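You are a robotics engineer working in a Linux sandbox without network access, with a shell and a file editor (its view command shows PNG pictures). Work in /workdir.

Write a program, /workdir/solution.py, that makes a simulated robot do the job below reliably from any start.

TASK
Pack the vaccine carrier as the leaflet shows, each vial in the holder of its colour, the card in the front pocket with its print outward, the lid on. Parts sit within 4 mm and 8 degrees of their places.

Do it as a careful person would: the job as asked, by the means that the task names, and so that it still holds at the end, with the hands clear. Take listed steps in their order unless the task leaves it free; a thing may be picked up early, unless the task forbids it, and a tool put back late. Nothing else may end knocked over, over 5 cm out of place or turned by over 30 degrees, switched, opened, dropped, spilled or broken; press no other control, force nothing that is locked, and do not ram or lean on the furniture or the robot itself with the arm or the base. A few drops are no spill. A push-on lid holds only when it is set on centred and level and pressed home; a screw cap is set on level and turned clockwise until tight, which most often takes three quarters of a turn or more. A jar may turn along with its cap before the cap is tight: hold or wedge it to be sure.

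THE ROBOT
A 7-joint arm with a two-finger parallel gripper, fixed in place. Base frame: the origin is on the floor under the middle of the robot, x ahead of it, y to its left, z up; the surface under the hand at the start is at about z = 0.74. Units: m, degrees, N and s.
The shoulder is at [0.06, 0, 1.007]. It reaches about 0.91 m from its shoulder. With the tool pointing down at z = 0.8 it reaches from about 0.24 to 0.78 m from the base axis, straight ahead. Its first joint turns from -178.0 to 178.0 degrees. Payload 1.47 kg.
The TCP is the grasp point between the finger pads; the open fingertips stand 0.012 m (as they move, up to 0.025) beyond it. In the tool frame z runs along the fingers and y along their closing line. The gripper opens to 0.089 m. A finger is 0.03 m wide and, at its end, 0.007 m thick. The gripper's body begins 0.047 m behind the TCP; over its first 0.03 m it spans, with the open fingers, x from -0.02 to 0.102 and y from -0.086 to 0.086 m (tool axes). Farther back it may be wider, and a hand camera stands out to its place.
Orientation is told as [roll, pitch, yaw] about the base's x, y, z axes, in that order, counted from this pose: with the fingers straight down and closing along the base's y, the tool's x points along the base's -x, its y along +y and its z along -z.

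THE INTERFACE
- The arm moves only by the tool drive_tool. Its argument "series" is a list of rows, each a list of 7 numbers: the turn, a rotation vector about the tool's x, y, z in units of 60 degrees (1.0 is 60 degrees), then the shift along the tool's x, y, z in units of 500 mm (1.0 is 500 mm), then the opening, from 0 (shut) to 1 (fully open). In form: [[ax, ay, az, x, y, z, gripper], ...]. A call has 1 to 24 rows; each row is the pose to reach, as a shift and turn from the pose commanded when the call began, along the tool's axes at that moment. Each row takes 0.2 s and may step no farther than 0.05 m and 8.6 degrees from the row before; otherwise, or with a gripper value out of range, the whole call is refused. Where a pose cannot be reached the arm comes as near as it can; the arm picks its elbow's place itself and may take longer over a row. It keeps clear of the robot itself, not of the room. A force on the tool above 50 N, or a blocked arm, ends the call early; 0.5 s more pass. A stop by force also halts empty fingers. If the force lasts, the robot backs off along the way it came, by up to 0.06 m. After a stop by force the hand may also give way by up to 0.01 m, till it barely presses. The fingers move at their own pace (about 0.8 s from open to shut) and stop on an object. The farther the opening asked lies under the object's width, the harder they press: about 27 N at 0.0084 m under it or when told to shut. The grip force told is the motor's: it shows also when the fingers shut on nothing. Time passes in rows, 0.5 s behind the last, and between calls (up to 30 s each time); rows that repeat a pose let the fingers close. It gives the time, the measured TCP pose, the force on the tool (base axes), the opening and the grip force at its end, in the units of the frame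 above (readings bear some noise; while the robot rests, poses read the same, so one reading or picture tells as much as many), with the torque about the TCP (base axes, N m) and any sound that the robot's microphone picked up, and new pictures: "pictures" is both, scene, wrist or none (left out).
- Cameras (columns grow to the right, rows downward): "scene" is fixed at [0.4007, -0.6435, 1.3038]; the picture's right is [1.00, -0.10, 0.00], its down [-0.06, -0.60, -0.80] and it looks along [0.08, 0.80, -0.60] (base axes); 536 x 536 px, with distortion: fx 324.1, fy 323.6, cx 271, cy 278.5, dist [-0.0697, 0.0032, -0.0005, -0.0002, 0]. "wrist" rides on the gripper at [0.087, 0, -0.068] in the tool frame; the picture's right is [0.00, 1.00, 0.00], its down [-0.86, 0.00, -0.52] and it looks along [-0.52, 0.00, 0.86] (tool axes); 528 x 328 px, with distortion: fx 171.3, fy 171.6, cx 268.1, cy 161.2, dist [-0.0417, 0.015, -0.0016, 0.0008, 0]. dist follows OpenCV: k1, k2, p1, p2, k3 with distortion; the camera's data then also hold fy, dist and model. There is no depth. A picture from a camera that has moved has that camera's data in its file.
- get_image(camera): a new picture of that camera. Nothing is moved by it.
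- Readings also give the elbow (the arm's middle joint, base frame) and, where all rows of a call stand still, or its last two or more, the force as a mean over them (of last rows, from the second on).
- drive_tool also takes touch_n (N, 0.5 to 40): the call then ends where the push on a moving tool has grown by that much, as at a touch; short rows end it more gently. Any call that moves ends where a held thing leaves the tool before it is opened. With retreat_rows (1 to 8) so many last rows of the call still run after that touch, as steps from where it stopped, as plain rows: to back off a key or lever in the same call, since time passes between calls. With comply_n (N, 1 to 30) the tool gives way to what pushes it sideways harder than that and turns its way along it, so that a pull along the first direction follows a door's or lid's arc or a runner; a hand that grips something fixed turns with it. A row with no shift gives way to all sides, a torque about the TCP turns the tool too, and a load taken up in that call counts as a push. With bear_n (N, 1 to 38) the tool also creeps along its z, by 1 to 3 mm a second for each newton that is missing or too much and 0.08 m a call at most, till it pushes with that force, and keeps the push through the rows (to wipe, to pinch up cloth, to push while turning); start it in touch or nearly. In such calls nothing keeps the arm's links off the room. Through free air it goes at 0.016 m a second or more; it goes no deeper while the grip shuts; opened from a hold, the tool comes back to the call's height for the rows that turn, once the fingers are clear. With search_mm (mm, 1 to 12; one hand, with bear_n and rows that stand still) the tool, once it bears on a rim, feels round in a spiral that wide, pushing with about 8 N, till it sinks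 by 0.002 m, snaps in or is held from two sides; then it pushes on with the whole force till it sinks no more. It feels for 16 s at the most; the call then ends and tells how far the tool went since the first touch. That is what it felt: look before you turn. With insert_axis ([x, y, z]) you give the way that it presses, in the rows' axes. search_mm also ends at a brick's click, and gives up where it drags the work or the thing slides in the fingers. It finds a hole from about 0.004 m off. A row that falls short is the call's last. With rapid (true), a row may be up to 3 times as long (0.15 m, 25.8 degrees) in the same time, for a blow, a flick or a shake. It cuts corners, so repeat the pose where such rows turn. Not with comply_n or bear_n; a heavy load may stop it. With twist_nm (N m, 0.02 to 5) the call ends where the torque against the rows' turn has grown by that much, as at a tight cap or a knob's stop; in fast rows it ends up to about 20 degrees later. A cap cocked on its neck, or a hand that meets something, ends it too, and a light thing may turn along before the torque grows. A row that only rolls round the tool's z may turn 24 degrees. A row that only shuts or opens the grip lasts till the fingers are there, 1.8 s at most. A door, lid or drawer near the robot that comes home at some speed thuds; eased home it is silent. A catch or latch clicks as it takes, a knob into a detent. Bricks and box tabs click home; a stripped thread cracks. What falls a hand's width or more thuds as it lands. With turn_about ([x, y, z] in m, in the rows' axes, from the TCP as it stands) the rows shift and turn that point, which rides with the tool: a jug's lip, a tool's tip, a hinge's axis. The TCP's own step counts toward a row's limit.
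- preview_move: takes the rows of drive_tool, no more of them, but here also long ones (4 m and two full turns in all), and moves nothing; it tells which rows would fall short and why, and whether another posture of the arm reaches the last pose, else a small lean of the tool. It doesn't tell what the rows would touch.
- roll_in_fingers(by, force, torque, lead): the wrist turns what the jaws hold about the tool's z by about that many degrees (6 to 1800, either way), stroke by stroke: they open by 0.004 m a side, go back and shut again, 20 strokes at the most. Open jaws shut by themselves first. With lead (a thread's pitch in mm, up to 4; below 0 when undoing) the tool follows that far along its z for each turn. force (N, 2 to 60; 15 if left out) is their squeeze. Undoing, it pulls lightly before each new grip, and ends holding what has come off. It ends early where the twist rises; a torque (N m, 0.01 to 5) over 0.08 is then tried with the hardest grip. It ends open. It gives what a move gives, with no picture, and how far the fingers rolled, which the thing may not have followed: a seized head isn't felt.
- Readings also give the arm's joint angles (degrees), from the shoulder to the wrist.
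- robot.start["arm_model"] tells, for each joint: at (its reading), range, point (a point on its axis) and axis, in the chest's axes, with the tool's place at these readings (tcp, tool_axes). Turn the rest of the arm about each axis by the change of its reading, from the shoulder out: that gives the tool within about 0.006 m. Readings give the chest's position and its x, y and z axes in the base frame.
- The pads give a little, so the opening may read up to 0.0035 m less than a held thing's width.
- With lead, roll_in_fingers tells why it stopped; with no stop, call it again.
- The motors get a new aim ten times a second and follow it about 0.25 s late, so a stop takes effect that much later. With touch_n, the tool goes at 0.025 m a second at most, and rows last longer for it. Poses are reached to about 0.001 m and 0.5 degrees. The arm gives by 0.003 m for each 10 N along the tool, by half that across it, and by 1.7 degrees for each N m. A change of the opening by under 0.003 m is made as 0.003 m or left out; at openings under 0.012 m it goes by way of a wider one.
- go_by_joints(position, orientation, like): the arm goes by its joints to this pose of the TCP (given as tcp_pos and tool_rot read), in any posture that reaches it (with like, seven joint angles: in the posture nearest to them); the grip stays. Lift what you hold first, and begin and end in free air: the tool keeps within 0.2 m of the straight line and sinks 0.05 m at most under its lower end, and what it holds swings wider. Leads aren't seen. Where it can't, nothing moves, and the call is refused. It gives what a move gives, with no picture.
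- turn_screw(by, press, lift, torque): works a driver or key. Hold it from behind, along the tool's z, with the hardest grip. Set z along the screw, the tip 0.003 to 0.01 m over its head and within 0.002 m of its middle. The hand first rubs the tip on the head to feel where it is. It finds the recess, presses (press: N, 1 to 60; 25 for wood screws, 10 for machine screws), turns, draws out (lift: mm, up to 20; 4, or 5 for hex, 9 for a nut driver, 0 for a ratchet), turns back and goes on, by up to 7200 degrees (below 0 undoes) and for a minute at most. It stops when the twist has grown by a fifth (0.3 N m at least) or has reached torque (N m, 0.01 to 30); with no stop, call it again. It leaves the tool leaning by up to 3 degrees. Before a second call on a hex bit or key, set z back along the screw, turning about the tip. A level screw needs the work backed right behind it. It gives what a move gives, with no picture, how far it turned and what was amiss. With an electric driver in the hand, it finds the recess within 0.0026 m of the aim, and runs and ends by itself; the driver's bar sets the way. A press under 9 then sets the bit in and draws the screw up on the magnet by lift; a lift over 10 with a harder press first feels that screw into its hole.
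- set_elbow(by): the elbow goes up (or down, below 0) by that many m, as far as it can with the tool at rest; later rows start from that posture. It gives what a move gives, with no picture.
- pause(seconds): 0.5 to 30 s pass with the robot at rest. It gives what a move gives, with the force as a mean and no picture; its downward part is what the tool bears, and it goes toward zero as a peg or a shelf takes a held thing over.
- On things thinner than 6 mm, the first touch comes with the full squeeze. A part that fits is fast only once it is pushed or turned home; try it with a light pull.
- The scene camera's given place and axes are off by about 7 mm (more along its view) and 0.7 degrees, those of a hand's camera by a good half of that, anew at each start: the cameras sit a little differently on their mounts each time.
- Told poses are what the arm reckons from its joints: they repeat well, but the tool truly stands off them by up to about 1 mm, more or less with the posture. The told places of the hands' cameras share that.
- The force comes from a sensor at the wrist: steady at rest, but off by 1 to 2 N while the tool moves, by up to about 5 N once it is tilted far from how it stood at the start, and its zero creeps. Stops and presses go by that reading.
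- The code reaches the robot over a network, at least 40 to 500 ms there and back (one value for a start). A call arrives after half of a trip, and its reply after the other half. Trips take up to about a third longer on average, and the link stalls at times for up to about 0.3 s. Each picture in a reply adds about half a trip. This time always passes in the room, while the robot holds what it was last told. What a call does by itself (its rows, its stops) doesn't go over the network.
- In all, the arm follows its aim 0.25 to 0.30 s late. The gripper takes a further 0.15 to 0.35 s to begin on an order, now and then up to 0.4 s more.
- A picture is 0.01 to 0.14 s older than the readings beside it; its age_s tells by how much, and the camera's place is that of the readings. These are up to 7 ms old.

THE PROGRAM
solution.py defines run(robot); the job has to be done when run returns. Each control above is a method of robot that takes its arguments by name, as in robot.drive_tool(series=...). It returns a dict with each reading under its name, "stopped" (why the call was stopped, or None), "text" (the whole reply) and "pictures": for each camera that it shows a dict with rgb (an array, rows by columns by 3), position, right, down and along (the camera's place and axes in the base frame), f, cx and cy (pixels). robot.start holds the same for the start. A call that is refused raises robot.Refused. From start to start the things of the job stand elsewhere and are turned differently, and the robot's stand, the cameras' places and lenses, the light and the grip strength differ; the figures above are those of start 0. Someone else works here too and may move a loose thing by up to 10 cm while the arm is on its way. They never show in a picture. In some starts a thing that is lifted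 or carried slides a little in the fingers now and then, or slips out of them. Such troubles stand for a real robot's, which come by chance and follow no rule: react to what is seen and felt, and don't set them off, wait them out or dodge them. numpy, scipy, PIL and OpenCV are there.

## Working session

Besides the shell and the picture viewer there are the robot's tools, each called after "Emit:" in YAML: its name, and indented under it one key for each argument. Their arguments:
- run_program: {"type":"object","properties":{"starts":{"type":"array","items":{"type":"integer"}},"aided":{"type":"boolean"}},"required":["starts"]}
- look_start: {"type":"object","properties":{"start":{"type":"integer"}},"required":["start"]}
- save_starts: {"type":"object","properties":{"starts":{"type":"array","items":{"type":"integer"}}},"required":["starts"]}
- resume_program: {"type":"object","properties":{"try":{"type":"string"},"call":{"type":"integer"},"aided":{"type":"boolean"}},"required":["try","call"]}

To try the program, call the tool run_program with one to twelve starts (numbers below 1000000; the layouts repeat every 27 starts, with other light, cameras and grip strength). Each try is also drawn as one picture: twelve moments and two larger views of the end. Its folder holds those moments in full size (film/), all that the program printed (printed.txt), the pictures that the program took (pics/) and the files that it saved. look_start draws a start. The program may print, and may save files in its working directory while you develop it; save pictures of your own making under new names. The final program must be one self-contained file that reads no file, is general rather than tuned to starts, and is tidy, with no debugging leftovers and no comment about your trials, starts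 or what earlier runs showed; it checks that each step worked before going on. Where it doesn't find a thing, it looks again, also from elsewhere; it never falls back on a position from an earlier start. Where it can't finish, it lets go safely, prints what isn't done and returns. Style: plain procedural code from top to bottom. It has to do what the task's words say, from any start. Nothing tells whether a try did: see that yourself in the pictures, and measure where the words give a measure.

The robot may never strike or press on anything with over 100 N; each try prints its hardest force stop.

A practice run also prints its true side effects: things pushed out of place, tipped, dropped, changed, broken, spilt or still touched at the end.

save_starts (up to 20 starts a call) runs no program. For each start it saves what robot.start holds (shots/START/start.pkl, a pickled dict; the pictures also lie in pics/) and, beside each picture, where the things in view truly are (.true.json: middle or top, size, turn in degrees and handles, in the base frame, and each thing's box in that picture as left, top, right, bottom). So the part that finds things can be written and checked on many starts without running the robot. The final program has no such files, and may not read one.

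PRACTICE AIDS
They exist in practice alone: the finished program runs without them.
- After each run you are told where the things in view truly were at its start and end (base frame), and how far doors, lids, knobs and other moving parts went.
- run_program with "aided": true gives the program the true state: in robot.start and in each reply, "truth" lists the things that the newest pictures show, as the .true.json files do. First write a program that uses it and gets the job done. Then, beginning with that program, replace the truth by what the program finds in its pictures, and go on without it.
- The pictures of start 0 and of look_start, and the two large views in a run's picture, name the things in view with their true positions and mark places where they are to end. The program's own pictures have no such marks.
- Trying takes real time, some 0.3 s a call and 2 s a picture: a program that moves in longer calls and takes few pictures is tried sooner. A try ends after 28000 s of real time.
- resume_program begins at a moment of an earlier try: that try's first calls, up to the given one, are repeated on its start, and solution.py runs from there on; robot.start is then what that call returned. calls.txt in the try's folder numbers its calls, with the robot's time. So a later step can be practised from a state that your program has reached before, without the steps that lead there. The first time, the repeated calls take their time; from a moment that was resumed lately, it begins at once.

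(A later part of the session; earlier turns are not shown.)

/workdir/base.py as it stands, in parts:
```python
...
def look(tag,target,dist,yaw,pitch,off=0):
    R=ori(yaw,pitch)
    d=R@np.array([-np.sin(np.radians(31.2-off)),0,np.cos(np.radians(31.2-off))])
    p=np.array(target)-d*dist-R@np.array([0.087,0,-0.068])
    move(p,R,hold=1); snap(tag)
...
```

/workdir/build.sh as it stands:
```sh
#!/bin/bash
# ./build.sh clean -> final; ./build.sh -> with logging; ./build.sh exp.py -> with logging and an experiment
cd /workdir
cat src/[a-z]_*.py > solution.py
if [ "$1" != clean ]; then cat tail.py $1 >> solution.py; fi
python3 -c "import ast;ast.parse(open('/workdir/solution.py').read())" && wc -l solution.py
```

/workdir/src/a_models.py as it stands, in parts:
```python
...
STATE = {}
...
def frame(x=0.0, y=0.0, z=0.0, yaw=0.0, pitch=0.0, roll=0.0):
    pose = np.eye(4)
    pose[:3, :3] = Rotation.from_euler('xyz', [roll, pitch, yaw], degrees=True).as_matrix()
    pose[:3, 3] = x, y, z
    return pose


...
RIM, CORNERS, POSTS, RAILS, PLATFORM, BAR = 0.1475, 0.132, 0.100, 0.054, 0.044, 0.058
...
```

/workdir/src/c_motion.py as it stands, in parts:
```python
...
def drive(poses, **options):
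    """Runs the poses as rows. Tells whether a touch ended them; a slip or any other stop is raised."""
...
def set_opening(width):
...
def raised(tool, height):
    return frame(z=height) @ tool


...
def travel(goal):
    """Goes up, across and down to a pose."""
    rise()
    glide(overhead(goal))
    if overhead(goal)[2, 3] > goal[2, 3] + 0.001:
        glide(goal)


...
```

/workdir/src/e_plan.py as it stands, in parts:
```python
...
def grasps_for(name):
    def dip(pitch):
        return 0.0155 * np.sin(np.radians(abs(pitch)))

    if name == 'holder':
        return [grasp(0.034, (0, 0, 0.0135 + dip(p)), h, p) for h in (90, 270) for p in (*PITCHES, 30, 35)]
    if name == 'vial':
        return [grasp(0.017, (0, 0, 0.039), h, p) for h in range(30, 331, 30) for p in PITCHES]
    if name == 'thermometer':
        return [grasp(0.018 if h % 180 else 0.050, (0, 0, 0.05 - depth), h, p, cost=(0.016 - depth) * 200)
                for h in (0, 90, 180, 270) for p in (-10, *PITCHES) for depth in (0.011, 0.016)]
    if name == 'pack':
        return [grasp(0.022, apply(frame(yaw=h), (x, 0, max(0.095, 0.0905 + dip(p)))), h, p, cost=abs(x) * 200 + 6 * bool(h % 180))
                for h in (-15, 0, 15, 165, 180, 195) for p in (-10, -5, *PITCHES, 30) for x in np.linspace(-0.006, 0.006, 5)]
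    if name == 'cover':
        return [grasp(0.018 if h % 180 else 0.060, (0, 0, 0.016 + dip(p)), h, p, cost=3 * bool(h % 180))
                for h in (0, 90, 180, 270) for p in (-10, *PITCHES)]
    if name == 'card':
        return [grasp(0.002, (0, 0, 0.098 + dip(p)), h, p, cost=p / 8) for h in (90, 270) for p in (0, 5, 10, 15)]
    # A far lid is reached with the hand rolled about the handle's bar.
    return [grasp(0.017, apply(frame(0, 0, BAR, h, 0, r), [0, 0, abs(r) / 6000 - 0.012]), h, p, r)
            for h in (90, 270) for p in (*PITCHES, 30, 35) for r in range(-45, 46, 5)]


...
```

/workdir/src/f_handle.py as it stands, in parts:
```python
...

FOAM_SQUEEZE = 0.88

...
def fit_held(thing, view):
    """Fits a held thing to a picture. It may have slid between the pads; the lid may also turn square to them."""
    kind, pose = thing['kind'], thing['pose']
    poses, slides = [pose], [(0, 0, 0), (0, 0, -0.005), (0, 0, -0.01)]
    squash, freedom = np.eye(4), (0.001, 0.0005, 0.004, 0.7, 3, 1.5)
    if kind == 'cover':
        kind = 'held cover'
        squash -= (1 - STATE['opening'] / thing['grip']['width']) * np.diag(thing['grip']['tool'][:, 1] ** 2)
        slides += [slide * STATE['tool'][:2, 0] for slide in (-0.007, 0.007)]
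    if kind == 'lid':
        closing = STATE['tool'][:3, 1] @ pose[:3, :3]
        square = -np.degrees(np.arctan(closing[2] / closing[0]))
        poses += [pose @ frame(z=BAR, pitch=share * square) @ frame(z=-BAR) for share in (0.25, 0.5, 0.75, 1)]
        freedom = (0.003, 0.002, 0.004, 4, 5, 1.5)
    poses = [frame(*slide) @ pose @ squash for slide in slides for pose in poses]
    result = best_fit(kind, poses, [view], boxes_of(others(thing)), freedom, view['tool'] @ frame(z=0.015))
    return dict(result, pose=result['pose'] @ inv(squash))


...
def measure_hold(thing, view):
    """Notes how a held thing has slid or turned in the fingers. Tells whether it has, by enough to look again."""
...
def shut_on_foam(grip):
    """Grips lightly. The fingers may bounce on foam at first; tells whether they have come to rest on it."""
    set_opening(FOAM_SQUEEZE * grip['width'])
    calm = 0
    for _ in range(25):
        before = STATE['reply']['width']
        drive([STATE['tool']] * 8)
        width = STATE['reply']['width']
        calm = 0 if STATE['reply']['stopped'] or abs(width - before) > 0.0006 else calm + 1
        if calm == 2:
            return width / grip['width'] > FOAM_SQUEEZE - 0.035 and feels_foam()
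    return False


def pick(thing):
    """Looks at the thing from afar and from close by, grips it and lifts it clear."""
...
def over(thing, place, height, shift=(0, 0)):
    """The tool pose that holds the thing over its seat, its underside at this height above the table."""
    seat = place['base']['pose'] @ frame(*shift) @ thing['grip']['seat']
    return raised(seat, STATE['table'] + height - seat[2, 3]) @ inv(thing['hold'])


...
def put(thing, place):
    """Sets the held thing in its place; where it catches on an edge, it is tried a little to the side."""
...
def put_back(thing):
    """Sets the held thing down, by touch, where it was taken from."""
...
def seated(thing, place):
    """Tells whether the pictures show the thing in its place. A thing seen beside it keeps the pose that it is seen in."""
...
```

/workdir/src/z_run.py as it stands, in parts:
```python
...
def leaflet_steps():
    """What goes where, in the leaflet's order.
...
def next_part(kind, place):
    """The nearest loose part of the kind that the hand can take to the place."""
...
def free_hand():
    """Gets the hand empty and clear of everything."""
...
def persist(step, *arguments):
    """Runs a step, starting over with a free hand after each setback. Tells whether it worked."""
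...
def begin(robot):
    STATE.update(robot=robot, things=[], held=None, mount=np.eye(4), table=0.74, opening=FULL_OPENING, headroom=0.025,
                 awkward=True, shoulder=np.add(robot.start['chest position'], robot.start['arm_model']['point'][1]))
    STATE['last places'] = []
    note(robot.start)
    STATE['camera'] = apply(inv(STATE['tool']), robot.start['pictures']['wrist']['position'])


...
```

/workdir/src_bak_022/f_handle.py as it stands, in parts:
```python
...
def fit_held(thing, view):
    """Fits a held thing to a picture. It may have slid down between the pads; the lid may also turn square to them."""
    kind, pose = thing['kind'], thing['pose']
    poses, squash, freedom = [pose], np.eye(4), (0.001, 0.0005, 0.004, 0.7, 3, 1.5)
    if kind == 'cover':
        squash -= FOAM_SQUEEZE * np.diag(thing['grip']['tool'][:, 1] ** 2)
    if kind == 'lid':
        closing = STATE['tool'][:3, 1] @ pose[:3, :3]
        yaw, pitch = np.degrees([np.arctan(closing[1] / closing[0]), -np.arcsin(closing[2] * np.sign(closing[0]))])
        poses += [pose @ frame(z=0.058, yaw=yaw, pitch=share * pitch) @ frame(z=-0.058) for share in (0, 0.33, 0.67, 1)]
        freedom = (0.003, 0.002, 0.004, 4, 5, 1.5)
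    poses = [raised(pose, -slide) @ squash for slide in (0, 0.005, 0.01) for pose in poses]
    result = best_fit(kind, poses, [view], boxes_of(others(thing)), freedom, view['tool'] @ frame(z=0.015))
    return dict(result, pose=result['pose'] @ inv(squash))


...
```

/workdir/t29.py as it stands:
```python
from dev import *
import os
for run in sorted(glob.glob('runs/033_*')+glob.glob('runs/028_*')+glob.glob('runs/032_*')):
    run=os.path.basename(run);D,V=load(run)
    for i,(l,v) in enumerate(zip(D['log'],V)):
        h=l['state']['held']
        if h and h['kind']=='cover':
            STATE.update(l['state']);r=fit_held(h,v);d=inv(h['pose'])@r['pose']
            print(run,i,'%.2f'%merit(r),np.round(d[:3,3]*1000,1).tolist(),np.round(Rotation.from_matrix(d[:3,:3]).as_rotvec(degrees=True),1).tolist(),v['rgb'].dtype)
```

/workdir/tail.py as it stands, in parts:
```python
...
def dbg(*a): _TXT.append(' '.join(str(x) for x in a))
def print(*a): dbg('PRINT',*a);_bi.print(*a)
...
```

```bash
cd /workdir; for d in runs/037*; do echo $d; grep "^RES\|LOST\|refit cover" $d/dbg.txt | cut -c1-200 | sed 's/fit refit cover//'; done
```

```text
runs/037_start1004
   [10] (0.6709 -0.3444 0.7464 y-0.3 t0.0) e0.64 c1.00 n70 d [0.7, 0.8, 3.3] [0.0, 0.0, -0.4]
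RES 1 c 53.2/3.3 r 53.2/2.2 r 52.8/2.5 L 52.8/2.4 D 52.8/2.1
   [11] (0.6715 -0.3442 0.7461 y-0.7 t0.0) e0.57 c1.00 n69 d [0.7, 0.2, 2.1] [0.0, 0.0, -0.4]
RES 4 c 61.6/0.0 c 59.3/0.6 c 55.7/1.9 c 53.6/2.6 r 53.6/3.0 r 53.6/2.0 L 53.6/1.6 D 53.6/1.6
   [12] (0.6718 -0.3435 0.7459 y-1.2 t0.0) e0.70 c1.00 n69 d [0.3, 0.7, 1.9] [0.0, 0.0, -0.4]
RES 3 c 60.4/0.1 c 56.8/1.2 c 52.8/2.7 r 52.8/2.2 r 53.6/4.8 L 52.8/2.2 D 52.8/1.4
   [13] (0.6713 -0.3434 0.7455 y-1.6 t0.0) e0.65 c1.00 n69 d [-0.5, 0.1, 1.6] [0.0, 0.0, -0.5]
RES 1 c 54.7/5.3 r 53.6/2.3 r 53.6/1.9 L 53.2/1.7 D 53.2/1.3
   [14] (0.6728 -0.3427 0.7467 y-2.0 t0.0) e0.64 c1.00 n70 d [1.4, 0.8, 2.7] [0.0, 0.0, -0.4]
RES 4 c 61.9/0.1 c! 59.3/0.5 c 55.7/1.7 c 53.6/2.3 r 54.0/2.9 r 53.6/2.3 L 53.6/1.7 D 53.6/2.0
   [15] (0.6732 -0.3412 0.7455 y-2.5 t0.0) e0.33 c0.89 n69 d [0.4, 1.5, 1.5] [0.0, 0.0, -0.4]
LOST
runs/037_start1031
   [10] (0.6704 -0.3461 0.7457 y-0.0 t0.0) e0.70 c1.00 n70 d [0.5, -0.0, 3.5] [0.0, 0.0, -0.0]
RES 1 c 54.1/6.1 r 52.8/2.6 r 52.8/2.4 L 52.8/1.7 D 52.8/1.9
   [11] (0.6708 -0.3468 0.7453 y-0.3 t0.0) e0.73 c1.00 n70 d [0.4, -0.7, 1.1] [0.0, 0.0, -0.3]
RES 4 c 61.6/0.0 c 59.3/0.7 c! 65.3/0.0 c 52.8/2.5 r 53.3/3.1 r 53.3/3.0 L 52.8/1.5 D 52.8/2.0
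   [12] (0.6715 -0.3471 0.7454 y-0.4 t0.0) e0.79 c1.00 n70 d [0.7, -0.3, 1.3] [0.0, 0.0, -0.1]
RES 3 c 60.8/0.2 c! 60.1/0.0 c 52.0/2.7 r 52.0/3.2 r 52.0/3.0 L 52.0/2.0 D 52.0/2.3
   [13] (0.6721 -0.3466 0.7452 y-0.7 t0.0) e0.64 c1.00 n70 d [0.6, 0.5, 1.1] [0.0, 0.0, -0.3]
RES 1 c 52.0/6.7 r! 56.4/11.3 r! 61.9/0.0 r 52.5/3.0 r 53.3/5.2 L 52.5/2.0 D 52.5/2.6
   [14] (0.6729 -0.3469 0.7456 y-0.7 t0.0) e0.67 c1.00 n70 d [0.7, -0.3, 1.4] [0.0, 0.0, -0.0]
RES 4 c 61.9/0.0 c 58.8/1.5 c 55.1/1.2 c! 58.5/3.4 r 52.8/2.4 r 52.8/2.0 L 52.8/2.0 D 52.8/1.6
   [15] (0.6741 -0.3481 0.7457 y-1.1 t0.0) e0.81 c1.00 n70 d [1.2, -1.2, 1.6] [0.0, 0.0, -0.5]
RES 3 c 60.8/0.0 c! 57.2/1.6 c! 59.3/1.5 r 52.5/3.0 r 53.3/5.2 L 52.5/2.5 D 52.5/2.1
   [16] (0.6752 -0.3477 0.7457 y-1.1 t0.0) e0.74 c1.00 n70 d [1.1, 0.4, 1.6] [0.0, 0.0, 0.0]
RES 1 c 53.3/1.0 r! 55.9/8.8 r 52.5/2.2 r 52.5/2.1 L 52.5/2.4 D 52.5/2.2
   [17] (0.6759 -0.3490 0.7453 y-1.0 t0.0) e0.77 c1.00 n69 d [0.8, -1.2, 1.2] [0.0, 0.0, 0.1]
RES 4 c 62.4/0.0 c 58.8/1.5 c 55.1/2.0 c! 56.7/4.0 r! 61.6/1.1 r 52.8/2.1 r 52.8/2.4 L 52.8/2.8 D 52.8/1.9
   [18] (0.6769 -0.3485 0.7455 y-1.2 t0.0) e0.77 c1.00 n70 d [1.0, 0.4, 1.4] [0.0, 0.0, -0.2]
RES 3 c 60.8/0.1 c! 64.7/1.6 c! 58.0/8.4 r 52.5/2.5 r 52.8/3.4 L 52.5/2.2 D 52.5/2.5
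   [19] (0.6781 -0.3483 0.7469 y0.5 t0.0) e0.41 c1.00 n70 d [1.2, 0.2, 2.8] [0.0, 0.0, 1.6]
LOST
runs/037_start1058
   [10] (0.6704 -0.3450 0.7446 y-0.5 t0.0) e0.66 c1.00 n70 d [0.3, 0.7, 1.4] [0.0, 0.0, -0.5]
RES 1 c 54.8/8.3 r 53.2/3.8 r 53.2/2.9 L 52.8/3.0 D 52.8/2.7
   [11] (0.6711 -0.3451 0.7453 y-1.1 t0.0) e0.69 c1.00 n70 d [0.7, -0.1, 1.5] [0.0, 0.0, -0.6]
RES 4 c 61.6/0.1 c 59.2/0.6 c 56.0/1.2 c 54.0/2.5 r 54.4/4.2 r 54.0/2.4 L 53.6/2.3 D 53.6/2.1
   [12] (0.6717 -0.3456 0.7449 y-0.8 t0.0) e0.39 c0.89 n70 d [0.6, -0.5, 1.1] [0.0, 0.0, 0.4]
LOST
runs/037_start134
   [10] (0.7208 -0.2952 0.7460 y-0.1 t0.0) e0.74 c1.00 n70 d [1.0, -0.4, 1.9] [0.0, 0.0, -0.2]
RES 1 c 54.7/8.0 r 52.4/2.7 r 52.4/1.9 L 52.4/1.4 D 52.4/1.5
   [11] (0.7208 -0.2958 0.7445 y0.2 t0.0) e0.40 c1.00 n70 d [0.0, -0.6, 0.3] [0.0, 0.0, 0.3]
LOST
runs/037_start33
   [10] (0.6208 -0.1452 0.7455 y179.3 t0.0) e0.67 c1.00 n70 d [-0.6, 0.4, 1.5] [0.0, 0.0, -0.6]
RES 1 c 54.4/6.3 r! 60.7/1.7 r! 54.0/10.3 r! 57.6/14.8 r! 61.9/0.1 r 53.2/7.7 r! 61.9/0.1 r 49.2/17.5 r 50.4/2.6 L 50.4/2.3 D 50.4/2.2
   [11] (0.6227 -0.1465 0.7436 y179.9 t0.0) e0.77 c1.00 n70 d [-1.9, 1.3, -0.5] [0.0, 0.0, 0.6]
RES 4 c 61.9/0.1 c! 58.8/0.1 c! 65.3/0.1 c 51.6/2.6 r 52.0/3.8 r 51.6/2.6 L 51.6/1.8 D 51.6/1.2
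   [12] (0.6245 -0.1472 0.7445 y180.0 t0.0) e0.83 c1.00 n70 d [-1.8, 0.7, 0.4] [0.0, 0.0, 0.1]
RES 3 c 60.4/0.0 c! 59.2/6.9 c! 55.9/8.4 r! 60.0/1.0 r! 55.6/9.1 r! 58.8/1.9 r! 54.4/10.8 r! 62.4/0.3 r! 54.8/12.4 r! 59.2/2.0 r! 59.2/1.8 r 52.4/2.5 r 52.4/2.3 L 52.0/1.5 D 52.0/1.4
   [13] (0.6288 -0.1479 0.7446 y-179.8 t0.0) e0.71 c1.00 n70 d [-4.2, 0.7, 0.5] [0.0, 0.0, 0.2]
RES 1 c 54.0/4.7 r 52.4/2.2 r 52.8/3.7 L 52.4/1.7 D 52.4/1.5
   [14] (0.6288 -0.1475 0.7446 y-179.6 t0.0) e0.70 c1.00 n70 d [-0.1, -0.5, 0.4] [0.0, 0.0, 0.2]
RES 4 c 61.9/0.1 c! 60.0/0.1 c! 65.3/0.1 c 51.6/2.4 r 52.4/3.2 r 51.6/2.7 L 51.6/1.3 D 51.6/1.7
   [15] (0.6293 -0.1474 0.7444 y-179.6 t0.0) e0.93 c1.00 n70 d [-0.5, -0.1, 0.3] [0.0, 0.0, 0.0]
RES 3 c 60.4/0.1 c! 58.0/5.0 c! 53.2/6.4 r! 57.6/9.7 r! 57.6/13.3 r 51.6/2.2 r 51.6/2.4 L 51.6/2.2 D 51.6/2.2
   [16] (0.6302 -0.1476 0.7453 y179.8 t0.0) e0.70 c1.00 n70 d [-0.9, 0.2, 1.2] [0.0, 0.0, -0.6]
RES 1 c 52.4/3.3 r 52.0/2.1 r 52.0/1.8 L 52.0/1.8 D 52.0/1.7
   [17] (0.6308 -0.1472 0.7454 y179.8 t0.0) e0.77 c1.00 n70 d [-0.6, -0.4, 1.3] [0.0, 0.0, 0.0]
RES 4 c 61.6/0.1 c! 58.8/0.0 c! 62.4/1.7 c 52.0/1.9 r 52.0/2.3 r 52.0/1.7 L 52.0/2.1 D 52.0/1.9
   [18] (0.6308 -0.1468 0.7450 y180.0 t0.0) e0.86 c1.00 n70 d [-0.0, -0.4, 0.9] [0.0, 0.0, 0.2]
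RES 3 c 60.7/0.0 c! 57.6/4.0 c! 61.6/0.2 r! 52.4/2.5 r 52.4/1.9 r 52.4/1.6 L 52.0/1.8 D 52.0/1.4
   [19] (0.6309 -0.1469 0.7453 y-180.0 t0.0) e0.81 c1.00 n70 d [-0.1, 0.1, 1.2] [0.0, 0.0, 0.1]
RES 1 c 54.8/7.3 r 52.4/2.3 r 52.4/2.3 L 52.4/1.6 D 53.6/5.6
   [20] (0.6316 -0.1471 0.7470 y178.7 t0.0) e0.43 c1.00 n69 d [-0.7, 0.2, 2.9] [0.0, 0.0, -1.3]
LOST
runs/037_start73
   [10] (0.7200 -0.3453 0.7449 y-0.6 t0.0) e0.65 c1.00 n69 d [0.7, 1.0, 2.2] [0.0, 0.0, -0.7]
RES 1 c 55.2/6.0 r! 61.5/0.0 r 52.8/2.7 r! 56.7/4.5 r! 61.5/1.2 r! 62.4/0.0 r! 62.1/0.0 r 54.3/9.2 r 53.1/2.4 L! 58.8/1.6 D 52.8/1.4
   [11] (0.7233 -0.3456 0.7454 y-1.1 t0.0) e0.74 c1.00 n70 d [3.4, -0.2, 1.3] [0.0, 0.0, -0.4]
RES 4 c 62.4/0.0 c 58.8/1.0 c! 58.5/5.3 c! 58.8/1.7 r! 62.4/0.0 r! 62.1/0.0 r 56.1/8.5 r! 52.8/5.7 r! 58.5/10.1 r! 61.5/0.1 r! 61.5/1.0 r! 57.6/11.1 r! 54.9/5.1 r! 57.3/2.1 L! 60.0/1.5 D 52.8/1.1
   [12] (0.7214 -0.3457 0.7444 y-0.8 t0.0) e0.35 c1.00 n69 d [-2.0, -0.2, 0.3] [0.0, 0.0, 0.3]
LOST
```

```bash
cd /workdir && for d in runs/029* runs/030*; do echo $d $(grep -o "^FOAM.*" $d/solution.py); grep "^TRY\|^LEFT\|^PICKED\|^RESULT\|PRINT" $d/dbg.txt | awk '{printf "%s %s %s | ", $1,$2,($1=="PRINT"?$0:"")} END{print ""}' | sed 's/TRY/\nTRY/g' | cut -c1-260; done; sed -n '/^def pick/,/^SHIFTS/p' runs/030_start33/solution.py | tail -28
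```

```text
runs/029_start134 FOAM_SQUEEZE = 0.87

TRY 0.87  | LEFT 0.0584  | PICKED cover  | 
TRY 0.82  | LEFT 0.0519  | LEFT 0.0489  | PRINT failed PRINT failed 0.82 the cover slipped out of the fingers | 
TRY 0.75  | LEFT 0.0444  | PRINT failed PRINT failed 0.75 the cover slipped out of the fingers | 
TRY 0.87  | PICKED cover  | 
TRY 0.82  | LEFT 0.0532  | PICKED cover  | 
TRY 0.75  | PRINT failed PRINT failed 0.75 the cover is not where it was | 
TRY 0.87  | PICKED cover  | 
TRY 0.82  | PICKED cover  | 
TRY 0.75  | PICKED cover  | 
TRY 0.87  | LEFT 0.0588  | PICKED cover  | 
TRY 0.82  | LEFT 0.0573  | PRINT failed PRINT failed 0.82 the cover slipped out of the fingers | 
TRY 0.75  | PICKED cover  | 
TRY 0.87  | PICKED cover  | 
TRY 0.82  | PICKED cover  | 
TRY 0.75  | LEFT 0.0448  | PRINT failed PRINT failed 0.75 the cover slipped out of the fingers | 
runs/029_start33 FOAM_SQUEEZE = 0.87

TRY 0.87  | LEFT 0.0588  | LEFT 0.0544  | LEFT 0.0576  | LEFT 0.052  | PRINT failed PRINT failed 0.87 the cover slipped out of the fingers | 
TRY 0.82  | LEFT 0.0484  | PRINT failed PRINT failed 0.82 the cover slipped out of the fingers | 
TRY 0.75  | PICKED cover  | 
TRY 0.87  | LEFT 0.0607  | LEFT 0.0536  | PICKED cover  | 
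TRY 0.82  | LEFT 0.058  | LEFT 0.0488  | PRINT failed PRINT failed 0.82 the cover slipped out of the fingers | 
TRY 0.75  | PICKED cover  | 
TRY 0.87  | LEFT 0.0544  | LEFT 0.0516  | PRINT failed PRINT failed 0.87 the cover slipped out of the fingers | 
TRY 0.82  | PICKED cover  | 
TRY 0.75  | PICKED cover  | 
TRY 0.87  | LEFT 0.0607  | LEFT 0.052  | PRINT failed PRINT failed 0.87 the cover slipped out of the fingers | 
TRY 0.82  | LEFT 0.0569  | LEFT 0.058  | PICKED cover  | 
TRY 0.75  | LEFT 0.0439  | PRINT failed PRINT failed 0.75 the cover slipped out of the fingers | 
TRY 0.87  | LEFT 0.058  | LEFT 0.0552  | LEFT 0.0616  | LEFT 0.0583  | PRINT failed PRINT failed 0.87 the cover slipped out of the fingers | 
TRY 0.82  | LEFT 0.0532  | LEFT 0.0492  | PRINT failed PRINT failed 0.82 the cover slipped out of the fingers | 
TRY 0.75  | LEFT 0.0444  | PRINT failed PRINT failed 0.75 the cover slipped out of the fingers | 
runs/030_start134 FOAM_SQUEEZE = 0.87

TRY 0.018  | PICKED cover  | 
TRY 0.018  | PICKED cover  | PRINT failed PRINT failed 0.018 0.7 the cover slipped out of the fingers | 
TRY 0.018  | PICKED cover  | 
TRY 0.06  | PICKED cover  | PRINT failed PRINT failed 0.06 0.935 the cover slipped out of the fingers | 
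TRY 0.06  | LEFT 0.0552  | PRINT failed PRINT failed 0.06 0.4 no cover is to be seen | 
TRY 0.018  | PRINT failed PRINT failed 0.018 0.85 no cover is to be seen | 
TRY 0.018  | PRINT failed PRINT failed 0.018 0.7 no cover is to be seen | 
TRY 0.018  | PRINT failed PRINT failed 0.018 0 no cover is to be seen | 
TRY 0.06  | PRINT failed PRINT failed 0.06 0.935 no single grasp takes the cover from where it stood to its place | 
TRY 0.06  | PRINT failed PRINT failed 0.06 0.4 no single grasp takes the cover from where it stood to its place | 
TRY 0.018  | PRINT failed PRINT failed 0.018 0.85 no single grasp takes the cover from where it stood to its place | 
TRY 0.018  | PRINT failed PRINT failed 0.018 0.7 no single grasp takes the cover from where it stood to its place | 
TRY 0.018  | PRINT failed PRINT failed 0.018 0 no single grasp takes the cover from where it stood to its place | 
TRY 0.06  | PRINT failed PRINT failed 0.06 0.935 no single grasp takes the cover from where it stood to its place | 
TRY 0.06  | PRINT failed PRINT failed 0.06 0.4 no single grasp takes the cover from where it stood to its place | 
TRY 0.018  | PRINT failed PRINT failed 0.018 0.85 no single grasp takes the cover from where it stood to its place | 
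TRY 0.018  | PRINT failed PRINT failed 0.018 0.7 no single grasp takes the cover from where it stood to its place | 
TRY 0.018  | PRINT failed PRINT failed 0.018 0 no single grasp takes the cover from where it stood to its place | 
TRY 0.06  | PRINT failed PRINT failed 0.06 0.935 no single grasp takes the cover from where it stood to its place | 
TRY 0.06  | PRINT failed PRINT failed 0.06 0.4 no single grasp takes the cover from where it stood to its place | 
runs/030_start33 FOAM_SQUEEZE = 0.87

TRY 0.018  | PICKED cover  | 
TRY 0.018  | PICKED cover  | 
TRY 0.018  | PICKED cover  | 
TRY 0.06  | LEFT 0.0653  | PICKED cover  | LEFT 0.0559  | 
TRY 0.06  | PICKED cover  | 
TRY 0.018  | LEFT 0.0187  | PRINT failed PRINT failed 0.018 0.85 the cover slipped out of the fingers | 
TRY 0.018  | PICKED cover  | 
TRY 0.018  | PICKED cover  | 
TRY 0.06  | LEFT 0.0655  | PRINT failed PRINT failed 0.06 0.935 the cover slipped out of the fingers | 
TRY 0.06  | PRINT failed PRINT failed 0.06 0.4 no cover is to be seen | 
TRY 0.018  | LEFT 0.0552  | PRINT failed PRINT failed 0.018 0.85 no cover is to be seen | 
TRY 0.018  | PRINT failed PRINT failed 0.018 0.7 the cover is no longer where it was | 
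TRY 0.018  | PRINT failed PRINT failed 0.018 0 no cover is to be seen | 
TRY 0.06  | PRINT failed PRINT failed 0.06 0.935 no cover is to be seen | 
TRY 0.06  | PRINT failed PRINT failed 0.06 0.4 no cover is to be seen | 
TRY 0.018  | PRINT failed PRINT failed 0.018 0.85 no single grasp takes the cover from where it stood to its place | 
TRY 0.018  | PRINT failed PRINT failed 0.018 0.7 no single grasp takes the cover from where it stood to its place | 
TRY 0.018  | PRINT failed PRINT failed 0.018 0 no single grasp takes the cover from where it stood to its place | 
TRY 0.06  | PRINT failed PRINT failed 0.06 0.935 no single grasp takes the cover from where it stood to its place | 
TRY 0.06  | PRINT failed PRINT failed 0.06 0.4 no single grasp takes the cover from where it stood to its place | 
    grip = thing['grip']
    views = [watch(top_of(thing) + sidestep(thing, 0.10), 0.22, *coordinates(thing['pose'] @ grip['tool'])[3:])]
    review(views[0], top_of(thing))
    if not refit(thing, views):
        lose(thing, 'is not where it was')
    set_opening(approach_opening(grip))
    travel(frame(*sidestep(thing, 0.05)) @ backed(thing['pose'] @ grip['tool'], 0.035))
    views.append(look())
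    if merit(measure(thing, views[1:])) < 0.35 or not refit(thing, views):
        lose(thing, 'is not where it was')
    glide(backed(thing['pose'] @ grip['tool'], 0.024))
    if glide(thing['pose'] @ grip['tool'], 0.003, touch_n=4):
        lose(thing, 'cannot be reached: the fingers met something')
    foam = thing['kind'] == 'cover'
    width = set_opening(FOAM_SQUEEZE * grip['width'] if foam else grip['width'] - 0.012)
    if not foam and not -0.006 < width - grip['width'] < 0.003 + abs(grip['roll']) / 3000:
        set_opening(approach_opening(grip))
        lose(thing, 'is not between the fingers as it should be')
    hold = inv(STATE['tool']) @ thing['pose']
    pinch = apply(hold @ grip['tool'], [0, 0, tip_length(grip['width'])])
    thing.update(hold=frame(y=-pinch[1]) @ hold, origin=thing['pose'])
    STATE['held'] = thing
    rise(0.015)


# ---------------------------------------------------------------- placing

SHIFTS = ((0, 0), (0, 0), (0.0015, 0), (-0.0015, 0), (0, 0.0015), (0, -0.0015))
```

```bash
cd /workdir && cat > exp11.py <<'E'


def experiment(robot):
    global grasps_for,FOAM_SQUEEZE
    begin(robot);persist(find_carrier);persist(survey)
    g0=grasps_for;grasps_for=lambda n:[g for g in g0(n) if g['width']<.03];FOAM_SQUEEZE=.85
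    kind,place=leaflet_steps()[-3];pl=dict(place,base=STATE['carrier'])
    for k in range(8):
        try:
            free_hand();dbg('TRY');t=next_part(kind,pl);pick(t)
            travel(over(t,pl,RIM+.014));measure_hold(t,look());put_back(t)
        except RuntimeError as e: print('failed',e)
    for k in range(5):
        try:
            free_hand();dbg('TRY');t=next_part(kind,pl);pick(t);put(t,pl)
            ok=seated(t,pl);dbg('RESULT',ok)
        except RuntimeError as e: print('failed',e);break
    free_hand()
E
python - <<'E'
p='/workdir/src/f_handle.py';s=open(p).read()
s=s.replace("""    set_opening(FOAM_SQUEEZE * grip['width'])
    calm = 0
""","""    tool, calm = STATE['tool'], 0
    set_opening(FOAM_SQUEEZE * grip['width'])
""").replace("drive([STATE['tool']] * 8)","drive([tool] * 8)")
open(p,'w').write(s)
E
./build.sh exp11.py
```

```text
1354 solution.py
```

Emit:
run_program:
  starts: [73,33,1031]
  aided: true

```text
start 73: the program ran to its end; ended at 691 s after 303 calls; force stops 0; side effects: none; picture: runs/038_start73/film.png
truly, at the start (base frame, m): vaccine carrier middle [0.679, 0.044, 0.814], turned -88.0 degrees; coolant pack middle [0.572, -0.185, 0.799], turned -90.0 degrees; coolant pack middle [0.634, -0.185, 0.799], turned -90.0 degrees; coolant pack middle [0.696, -0.185, 0.799], turned -90.0 degrees; coolant pack middle [0.758, -0.185, 0.799], turned -90.0 degrees; green vial holder middle [0.591, 0.439, 0.758], turned -89.0 degrees; green-capped vial middle [0.535, 0.49, 0.767], turned -119.0 degrees; green-capped vial middle [0.537, 0.379, 0.767], turned -94.0 degrees; green-capped vial middle [0.537, 0.342, 0.767], turned -69.0 degrees; green-capped vial middle [0.538, 0.268, 0.767], turned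 -44.0 degrees; orange vial holder middle [0.593, 0.283, 0.758], turned -89.0 degrees; orange-capped vial middle [0.536, 0.453, 0.767], turned -119.0 degrees; orange-capped vial middle [0.536, 0.416, 0.767], turned -94.0 degrees; orange-capped vial middle [0.538, 0.305, 0.767], turned -69.0 degrees; orange-capped vial middle [0.539, 0.231, 0.767], turned -44.0 degrees; carrier thermometer middle [0.613, -0.377, 0.769], turned -117.0 degrees
truly, at the end (base frame, m): vaccine carrier middle [0.679, 0.044, 0.814], turned -88.0 degrees; coolant pack middle [0.572, -0.185, 0.799], turned -90.0 degrees; coolant pack middle [0.634, -0.185, 0.799], turned -90.0 degrees; coolant pack middle [0.696, -0.185, 0.799], turned -90.0 degrees; coolant pack middle [0.758, -0.185, 0.799], turned -90.0 degrees; green-capped vial middle [0.537, 0.342, 0.767], turned -69.0 degrees; green-capped vial middle [0.538, 0.268, 0.767], turned -44.0 degrees; orange vial holder middle [0.593, 0.283, 0.758], turned -89.0 degrees; orange-capped vial middle [0.538, 0.305, 0.767], turned -69.0 degrees; orange-capped vial middle [0.539, 0.231, 0.767], turned -44.0 degrees; carrier thermometer middle [0.613, -0.377, 0.769], turned -117.0 degrees; foam cover middle [0.682, 0.044, 0.812], turned 81.0 degrees; record card middle [0.565, -0.365, 0.799], turned -90.0 degrees; carrier lid middle [0.77, 0.34, 0.773], turned -90.0 degrees; coolant tray middle [0.665, -0.265, 0.757], turned -90.0 degrees; vial tray middle [0.565, 0.361, 0.746], turned -89.0 degrees
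failed the cover is not between the fingers as it should be
END cpu 8 time 691.4 calls 300 pics 41

start 33: the program ran to its end; ended at 718 s after 322 calls; force stops 0; side effects: none; picture: runs/038_start33/film.png
truly, at the start (base frame, m): vaccine carrier middle [0.607, 0.241, 0.814], turned -91.0 degrees; coolant pack middle [0.472, 0.015, 0.799], turned -90.0 degrees; coolant pack middle [0.534, 0.015, 0.799], turned -90.0 degrees; coolant pack middle [0.596, 0.015, 0.799], turned -90.0 degrees; coolant pack middle [0.658, 0.015, 0.799], turned -90.0 degrees; green vial holder middle [0.482, 0.638, 0.758], turned -90.0 degrees; green-capped vial middle [0.427, 0.69, 0.767], turned -120.0 degrees; green-capped vial middle [0.427, 0.579, 0.767], turned -95.0 degrees; green-capped vial middle [0.427, 0.542, 0.767], turned -70.0 degrees; green-capped vial middle [0.427, 0.468, 0.767], turned -45.0 degrees; orange vial holder middle [0.482, 0.482, 0.758], turned -90.0 degrees; orange-capped vial middle [0.427, 0.653, 0.767], turned -120.0 degrees; orange-capped vial middle [0.427, 0.616, 0.767], turned -95.0 degrees; orange-capped vial middle [0.427, 0.505, 0.767], turned -70.0 degrees; orange-capped vial middle [0.427, 0.431, 0.767], turned -45.0 degrees; carrier thermometer middle [0.524, -0.107, 0.769], turned 77.0 degrees
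truly, at the end (base frame, m): vaccine carrier middle [0.607, 0.241, 0.814], turned -92.0 degrees; coolant pack middle [0.472, 0.015, 0.799], turned -90.0 degrees; coolant pack middle [0.534, 0.015, 0.799], turned -90.0 degrees; coolant pack middle [0.596, 0.015, 0.799], turned -90.0 degrees; coolant pack middle [0.658, 0.015, 0.799], turned -90.0 degrees; green vial holder middle [0.482, 0.638, 0.758], turned -90.0 degrees; green-capped vial middle [0.427, 0.69, 0.767], turned -120.0 degrees; green-capped vial middle [0.427, 0.579, 0.767], turned -95.0 degrees; green-capped vial middle [0.427, 0.542, 0.767], turned -70.0 degrees; green-capped vial middle [0.427, 0.468, 0.767], turned -45.0 degrees; orange vial holder middle [0.482, 0.482, 0.758], turned -90.0 degrees; orange-capped vial middle [0.427, 0.653, 0.767], turned -120.0 degrees; orange-capped vial middle [0.427, 0.616, 0.767], turned -95.0 degrees; orange-capped vial middle [0.427, 0.505, 0.767], turned -70.0 degrees; orange-capped vial middle [0.427, 0.431, 0.767], turned -45.0 degrees; carrier thermometer middle [0.524, -0.107, 0.769], turned 77.0 degrees
failed the cover is not between the fingers as it should be
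END cpu 9 time 718.3 calls 319 pics 44

start 1031: the program ran to its end; ended at 777 s after 384 calls; force stops 0; side effects: none; picture: runs/038_start1031/film.png
truly, at the start (base frame, m): vaccine carrier middle [0.655, 0.05, 0.814], turned -90.0 degrees; coolant pack middle [0.522, -0.185, 0.799], turned -90.0 degrees; coolant pack middle [0.584, -0.185, 0.799], turned -90.0 degrees; coolant pack middle [0.646, -0.185, 0.799], turned -90.0 degrees; coolant pack middle [0.708, -0.185, 0.799], turned -90.0 degrees; green vial holder middle [0.541, 0.457, 0.758], turned -94.0 degrees; green-capped vial middle [0.49, 0.513, 0.767], turned -124.0 degrees; green-capped vial middle [0.482, 0.403, 0.767], turned -99.0 degrees; green-capped vial middle [0.48, 0.366, 0.767], turned -74.0 degrees; green-capped vial middle [0.474, 0.292, 0.767], turned -49.0 degrees; orange vial holder middle [0.53, 0.302, 0.758], turned -94.0 degrees; orange-capped vial middle [0.487, 0.476, 0.767], turned -124.0 degrees; orange-capped vial middle [0.485, 0.439, 0.767], turned -99.0 degrees; orange-capped vial middle [0.477, 0.329, 0.767], turned -74.0 degrees; orange-capped vial middle [0.472, 0.255, 0.767], turned -49.0 degrees; carrier thermometer middle [0.448, -0.068, 0.765], turned -85.0 degrees
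truly, at the end (base frame, m): vaccine carrier middle [0.655, 0.05, 0.814], turned -90.0 degrees; coolant pack middle [0.522, -0.185, 0.799], turned -90.0 degrees; coolant pack middle [0.584, -0.185, 0.799], turned -90.0 degrees; coolant pack middle [0.646, -0.185, 0.799], turned -90.0 degrees; coolant pack middle [0.708, -0.185, 0.799], turned -90.0 degrees; green vial holder middle [0.541, 0.457, 0.758], turned -94.0 degrees; green-capped vial middle [0.49, 0.513, 0.767], turned -124.0 degrees; green-capped vial middle [0.482, 0.403, 0.767], turned -99.0 degrees; green-capped vial middle [0.48, 0.366, 0.767], turned -74.0 degrees; green-capped vial middle [0.474, 0.292, 0.767], turned -49.0 degrees; orange vial holder middle [0.53, 0.302, 0.758], turned -94.0 degrees; orange-capped vial middle [0.487, 0.476, 0.767], turned -124.0 degrees; orange-capped vial middle [0.485, 0.439, 0.767], turned -99.0 degrees; orange-capped vial middle [0.477, 0.329, 0.767], turned -74.0 degrees; orange-capped vial middle [0.472, 0.255, 0.767], turned -49.0 degrees; carrier thermometer middle [0.448, -0.068, 0.765], turned -85.0 degrees
failed the cover is not where it was
END cpu 10 time 776.7 calls 384 pics 61
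```

```bash
cd /workdir; cat > foam.sh <<'E'
for d in runs/$1*; do echo $d; grep "^TRY\|left the tool\|^PICKED\|^RESULT\|PRINT\|fit_held\|fit seated" $d/dbg.txt | sed -E 's/.*left the tool.*/!/; s/PICKED cover (\S+ \S+).*/P \1/; s/ *fit (\S+) .* e(0|1)(\S+) c.* d / \1 \2\3 /' | tr '\n' ' ' | sed 's/TRY/\n/g' | cut -c1-260; echo; done
E
bash foam.sh 038; grep -h PLAN runs/038*/dbg.txt | awk 'NR%13==1'
```

```text
runs/038_start1031

 P 0.0156 1.9  fit_held 0.88 [-0.0, -1.0, 3.0] [-0.6, 0.0, 0.1] 
 PRINT failed the cover is not where it was 
 P 0.0156 2.3  fit_held 0.85 [0.3, 0.1, 0.8] [0.5, -0.2, 0.0] 
 P 0.0156 1.9  fit_held 0.85 [-0.1, 0.3, 3.1] [0.6, 0.1, 0.0] 
 P 0.0156 2.5  fit_held 0.97 [-0.2, -0.0, 3.4] [0.4, 0.1, -0.0] 
 P 0.0156 2.7  fit_held 0.94 [0.2, 0.1, 3.5] [0.5, -0.1, -0.0] 
 P 0.0156 2.4  fit_held 0.97 [-0.0, 0.2, 3.6] [0.4, -0.0, 0.3] 
 P 0.0156 2.3  fit_held 0.85 [0.2, 0.6, 3.4] [0.7, -0.1, -0.3] 
 P 0.0156 2.5  fit_held 0.91 [0.1, 0.2, 3.3] [0.6, -0.1, 0.1]  fit_held 0.88 [-0.0, -0.5, 0.3] [-0.2, 0.1, 0.0]  seated 0.92 [-0.5, -1.9, 0.6] [-0.2, 0.1, 0.3] RESULT True 
 P 0.0161 3.8  fit_held 0.94 [0.2, 0.6, 2.7] [0.0, -0.1, -0.1]  fit_held 0.85 [-0.1, 0.2, 0.1] [-0.2, 0.1, 0.1]  seated 0.79 [0.2, -0.9, 0.6] [-0.2, 0.2, 0.4] RESULT True 
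 P 0.0156 2.3  fit_held 0.88 [0.2, 0.7, 2.9] [0.5, -0.1, -0.3]  fit_held 0.88 [-0.1, 0.7, 0.7] [-0.7, 0.0, 0.2]  seated 0.89 [-0.6, -0.6, 0.6] [-0.0, 0.1, 0.2] RESULT True 
 P 0.0156 1.8  fit_held 0.91 [0.0, 1.0, 3.1] [0.2, -0.1, 0.2]  fit_held 0.86 [0.1, 0.5, 0.2] [-0.4, -0.1, 0.1]  seated 0.82 [-0.1, -0.2, 0.5] [-0.2, 0.2, -0.0] RESULT True 
 P 0.0156 2.6  fit_held 0.97 [-0.2, 2.7, 2.5] [0.3, 0.2, -0.0]  fit_held 0.86 [0.2, -0.1, 0.3] [-0.3, -0.2, -0.2]  seated 0.90 [-0.3, -1.3, 0.8] [-0.4, 0.1, 0.2] RESULT True 

runs/038_start33

 P 0.0151 2.8  fit_held 0.97 [0.1, 1.0, 0.5] [0.1, -0.1, 0.2] 
 P 0.0151 2.8  fit_held 0.89 [0.1, 0.4, 1.2] [0.2, 0.0, -0.1] 
 ! P 0.0156 1.7  fit_held 0.97 [0.3, 1.2, 2.8] [0.6, -0.2, -0.2] 
 ! P 0.0151 2.3  fit_held 0.86 [0.3, 0.3, -6.1] [-1.0, -0.3, 0.5] 
 P 0.0156 3.0  fit_held 0.97 [0.7, 0.7, -0.9] [-0.0, -0.5, -0.1] 
 ! P 0.0151 2.3  fit_held 0.85 [0.3, 0.8, -0.1] [-0.4, -0.2, -0.3] 
 P 0.0151 2.1  fit_held 0.97 [0.1, 0.8, -2.6] [-0.2, -0.1, 0.3] 
 ! P 0.0151 2.9  fit_held 0.97 [0.2, -0.4, -1.1] [-0.2, -0.2, 0.0] 
 P 0.0151 2.0  fit_held 0.94 [0.2, 0.5, 0.4] [-0.2, -0.1, -0.0]  seated 0.88 [-0.0, -0.4, 0.1] [0.1, -0.2, -0.4] RESULT True 
 P 0.0151 2.4  fit_held 0.89 [0.0, 0.6, 0.1] [0.1, 0.0, -0.5]  seated 0.92 [-0.2, 0.2, -0.1] [-0.2, 0.1, -0.2] RESULT True 
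 ! PRINT failed the cover is not between the fingers as it should be 

runs/038_start73

 ! P 0.0156 2.4  fit_held 0.86 [0.3, -0.0, 1.4] [0.0, -0.2, -0.1] 
 ! P 0.0159 1.6  fit_held 0.86 [0.7, 0.1, 5.7] [0.6, -0.4, 0.4] 
 P 0.0159 1.3  fit_held 0.86 [0.6, -0.3, 5.2] [-0.0, -0.4, 0.0] 
 P 0.0156 1.5  fit_held 0.83 [0.8, 0.1, 2.5] [-0.5, -0.6, -0.1] 
 ! P 0.0153 2.5  fit_held 0.89 [0.5, -0.8, 0.4] [0.5, -0.4, -0.1] 
 P 0.0159 1.7  fit_held 0.86 [0.6, -0.4, 5.2] [0.3, -0.5, -0.0] 
 P 0.0156 2.3  fit_held 0.83 [0.6, -0.0, 2.0] [0.7, -0.4, 0.3] ! 
 P 0.0156 2.1  fit_held 0.86 [0.7, -0.2, 1.6] [-0.4, -0.5, -0.0] 
 ! ! P 0.0156 2.1  fit_held 0.80 [0.6, -0.1, 1.4] [0.6, -0.4, 0.0]  fit_held 0.83 [-0.1, 0.0, -0.0] [0.3, 0.1, 0.0]  seated 0.93 [-0.1, 0.5, 1.3] [-0.1, 0.5, 0.1] RESULT True 
 ! PRINT failed the cover is not between the fingers as it should be 

PLAN cover effort 4.2 [0.67, -0.342, 0.786, 90.064, 10.0, 0.0] [0.659, 0.045, 0.883, 270.057, 10.0, 0.0]
PLAN cover effort 4.1 [0.62, -0.14, 0.787, 90.039, 10.0, 0.0] [0.61, 0.237, 0.883, 268.614, 10.0, 0.0]
PLAN cover effort 6.7 [0.719, -0.337, 0.789, 90.041, 20.0, 0.0] [0.682, 0.036, 0.885, 271.838, 20.0, -0.0]
```

```bash
cd /workdir && grep -B6 "PRINT failed" runs/038_start1031/dbg.txt | cut -c1-190; grep -h "fit pick cover" runs/038*/dbg.txt | grep -o " e[01]\S*" | tr '\n' ' '; python - <<'E'
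p='/workdir/src/f_handle.py';s=open(p).read()
s=s.replace('''It may have slid between the pads;''','''It may have slid down between the pads;''')
s=s.replace("""    poses, slides = [pose], [(0, 0, 0), (0, 0, -0.005), (0, 0, -0.01)]
    squash, freedom = np.eye(4), (0.001, 0.0005, 0.004, 0.7, 3, 1.5)
""","""    poses, squash, freedom = [pose], np.eye(4), (0.001, 0.0005, 0.004, 0.7, 3, 1.5)
""")
s=s.replace("""        slides += [slide * STATE['tool'][:2, 0] for slide in (-0.007, 0.007)]
""","")
s=s.replace("[frame(*slide) @ pose @ squash for slide in slides for pose in poses]","[raised(pose, -slide) @ squash for slide in (0, 0.005, 0.01) for pose in poses]")
s=s.replace("(1 - STATE['opening'] / thing['grip']['width'])","(1 - STATE['reply']['width'] / thing['grip']['width'])")
s=s.replace("FOAM_SQUEEZE = 0.88","FOAM_SQUEEZE = 0.86").replace("for _ in range(25):","for _ in range(10):")
open(p,'w').write(s)
p='/workdir/src/e_plan.py';s=open(p).read()
s=s.replace("h, p, cost=3 * bool(h % 180))\n                for h in (0, 90","h, p, cost=0 if h % 180 else 8)\n                for h in (0, 90")
open(p,'w').write(s)
E
grep -n "cover" src/e_plan.py -A1; sed -i "s/STATE.update(l\['state'\]);r=fit_held/STATE.update(l['state'],reply={'width':l['width']});r=fit_held/; s/runs\/032_/runs\/038_/; s/,v\['rgb'\].dtype/,l['width']/" t29.py; python t29.py;  grep -h "TRUTH cover" runs/038*/dbg.txt | cut -c40-
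```

```text
TRY
PLAN cover effort 4.2 [0.669, -0.341, 0.787, 89.959, 10.0, -0.0] [0.659, 0.045, 0.883, 270.057, 10.0, 0.0]
LOOK 13 experiment/pick/watch call 53 [0.669, -0.291, 0.911, 90.2, 10.1, 0.2] q [-24, 42, 2, 68, -11, 67, 72]
  fit refit cover [13] (0.6695 -0.3456 0.7428 y0.3 t0.0) e0.94 c1.00 n80 d [0.1, -0.4, -0.9] [0.0, 0.0, 0.3]
LOOK 14 experiment/pick call 58 [0.67, -0.342, 0.821, 90.0, 9.9, -0.4] q [-28, 52, 2, 66, -12, 58, 69]
  fit pick cover [14] (0.6696 -0.3474 0.7458 y0.0 t0.0) e0.29 c1.00 n72 d [0.1, -1.8, 2.9] [0.0, 0.0, -0.2]
PRINT failed the cover is not where it was
 e0.81  e0.29  e0.86  e0.83  e0.89  e0.80  e0.82  e0.86  e0.88  e0.93  e0.82  e0.83  e0.92  e0.92  e0.93  e0.94  e0.82  e0.88  e0.88  e0.86  e0.86  e0.90  e0.85  e0.97  e0.77  e0.86  e0.80  e0.81  e0.77  e0.80  e0.84  e0.81  e0.84  e0.88 5:LEADS = {'holder': 0.060, 'vial': 0.060, 'thermometer': 0.060, 'pack': 0.120, 'cover': 0.040, 'card': 0.050, 'lid': 0.030}
6-
--
28:    if name == 'cover':
29-        return [grasp(0.018 if h % 180 else 0.060, (0, 0, 0.016 + dip(p)), h, p, cost=0 if h % 180 else 8)
028_start134 111 0.88 [1.3, -0.3, -0.5] [-0.0, 0.2, -0.2] 0.0528
028_start30 84 0.97 [0.3, -0.2, 0.8] [-0.2, -0.1, -0.0] 0.0524
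028_start31 80 0.83 [0.4, -0.3, -0.3] [-0.1, 0.6, 0.3] 0.0528
028_start32 81 0.80 [-0.3, 0.1, -0.8] [-0.1, -0.1, 0.1] 0.0526
028_start33 90 0.88 [0.2, 0.0, -0.9] [0.4, 3.7, -0.3] 0.0499
028_start33 91 1.00 [1.8, -0.2, -1.0] [-0.3, -5.9, -0.1] 0.0499
028_start35 85 0.88 [-0.1, 0.6, 0.2] [0.2, -0.6, -0.1] 0.0515
028_start39 85 0.97 [0.6, 0.1, -0.4] [0.1, 0.4, -0.0] 0.0529
028_start41 87 0.86 [0.4, -0.3, -4.5] [-0.1, -0.1, -0.2] 0.0515
028_start44 83 0.70 [0.1, 0.6, 0.9] [0.2, 1.7, -0.0] 0.0528
033_start54 81 0.88 [0.6, 0.1, 0.4] [0.1, -0.4, 0.2] 0.0528
033_start55 80 0.91 [0.2, -0.3, -0.5] [-0.4, -0.1, 0.2] 0.0528
033_start56 80 0.91 [0.2, -0.4, 0.8] [-0.3, -0.3, 0.0] 0.0532
033_start63 80 0.89 [0.7, 0.0, 0.1] [-0.0, -0.2, -0.1] 0.0524
033_start64 82 0.94 [0.3, -0.3, 0.6] [-0.2, -0.3, -0.0] 0.0532
033_start65 80 1.00 [0.3, 0.2, 0.1] [0.2, -0.2, -0.1] 0.0524
033_start67 81 0.80 [-0.2, -0.1, -0.5] [0.1, 3.0, 0.1] 0.0528
033_start69 81 0.94 [0.4, 0.3, -0.1] [0.0, -0.4, -0.5] 0.0527
033_start70 80 0.80 [0.6, -0.1, -0.2] [-0.0, -0.3, -0.1] 0.0524
033_start72 81 0.83 [0.1, 0.3, -0.8] [0.1, -0.4, -0.2] 0.0527
033_start73 80 0.50 [0.7, -0.2, 0.7] [-0.2, -0.9, -0.3] 0.0531
033_start73 86 0.91 [-0.3, 0.0, 0.3] [-0.2, -1.3, -0.0] 0.0519
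038_start1031 12 0.94 [0.0, -0.8, 1.2] [-0.0, -0.0, 0.1] 0.0156
038_start1031 20 0.94 [0.3, -0.1, -1.0] [-0.2, -0.2, 0.0] 0.0156
038_start1031 23 0.88 [-0.1, 0.0, 1.4] [-0.2, 0.0, 0.1] 0.0156
038_start1031 26 0.97 [-0.2, -0.0, 1.4] [0.3, 0.2, -0.0] 0.0156
038_start1031 29 0.91 [0.1, -0.1, 1.9] [-0.3, -0.1, 0.0] 0.0156
038_start1031 32 0.97 [-0.1, 0.2, 1.6] [0.2, 0.0, 0.3] 0.0156
038_start1031 35 0.94 [0.2, 0.4, 1.7] [0.3, -0.1, -0.2] 0.0156
038_start1031 38 0.94 [0.0, -0.1, 1.7] [-0.2, -0.1, 0.1] 0.0156
038_start1031 39 0.83 [-0.1, -0.7, -1.5] [-0.7, 0.0, 0.0] 0.0156
038_start1031 43 0.94 [0.1, 0.7, 0.6] [0.1, -0.1, -0.1] 0.0156
038_start1031 44 0.91 [-0.1, 0.2, -2.0] [-0.1, 0.1, 0.1] 0.0156
038_start1031 48 0.85 [0.1, 0.7, 0.7] [0.6, -0.1, -0.3] 0.0156
038_start1031 49 0.91 [-0.1, 0.9, -1.5] [-0.3, 0.1, 0.2] 0.0156
038_start1031 53 0.91 [0.0, 1.0, 1.0] [0.2, -0.0, 0.2] 0.0156
038_start1031 54 0.94 [0.0, 0.5, -2.0] [-0.2, -0.0, -0.0] 0.0156
038_start1031 58 0.88 [-0.2, 0.0, 0.2] [0.4, 0.2, -0.1] 0.0156
038_start1031 59 0.83 [0.1, -0.1, -1.8] [-0.3, -0.1, -0.1] 0.0156
038_start33 12 0.91 [-0.1, 1.1, 1.5] [0.9, 0.1, -0.1] 0.0151
038_start33 15 0.79 [0.2, 0.8, 2.1] [0.9, -0.2, 0.4] 0.0151
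038_start33 18 0.97 [0.3, 0.9, 1.1] [-0.3, -0.2, -0.2] 0.0156
038_start33 21 0.91 [0.2, 0.4, -4.6] [-0.5, -0.2, 0.2] 0.0151
038_start33 24 0.97 [0.5, 0.9, 0.1] [0.7, -0.3, -0.3] 0.0151
038_start33 27 0.91 [0.2, 0.9, 1.2] [-0.0, -0.1, -0.3] 0.0151
038_start33 30 0.94 [0.0, 1.0, -1.5] [0.5, -0.0, 0.3] 0.0151
038_start33 33 0.83 [0.0, 0.7, 0.2] [0.1, 0.0, -0.6] 0.0151
038_start33 36 1.00 [0.1, 0.7, 1.5] [0.5, -0.0, -0.1] 0.0151
038_start33 40 0.89 [-0.0, 1.0, 1.4] [0.6, 0.1, -0.6] 0.0151
038_start73 12 0.86 [0.0, -0.1, -0.3] [1.4, -0.1, 0.2] 0.0156
038_start73 15 0.89 [0.7, -0.5, 0.8] [0.5, -0.5, 0.3] 0.0159
038_start73 18 0.89 [0.4, -0.8, 1.0] [0.7, -0.4, 0.1] 0.0159
038_start73 21 0.91 [0.6, -0.0, 0.7] [0.6, -0.5, -0.0] 0.0156
038_start73 24 0.89 [0.4, -0.8, 0.3] [0.6, -0.3, -0.1] 0.0153
038_start73 27 0.86 [0.4, -0.9, 0.8] [0.4, -0.4, -0.1] 0.0159
038_start73 30 0.80 [0.3, -0.2, 0.1] [0.7, -0.2, 0.2] 0.0156
038_start73 33 0.80 [0.3, -0.2, 0.3] [0.6, -0.2, 0.1] 0.0156
038_start73 36 0.77 [0.4, -0.4, -1.0] [0.6, -0.4, 0.0] 0.0156
038_start73 37 0.80 [-0.2, -0.3, -2.3] [0.7, 0.1, 0.1] 0.0156
```

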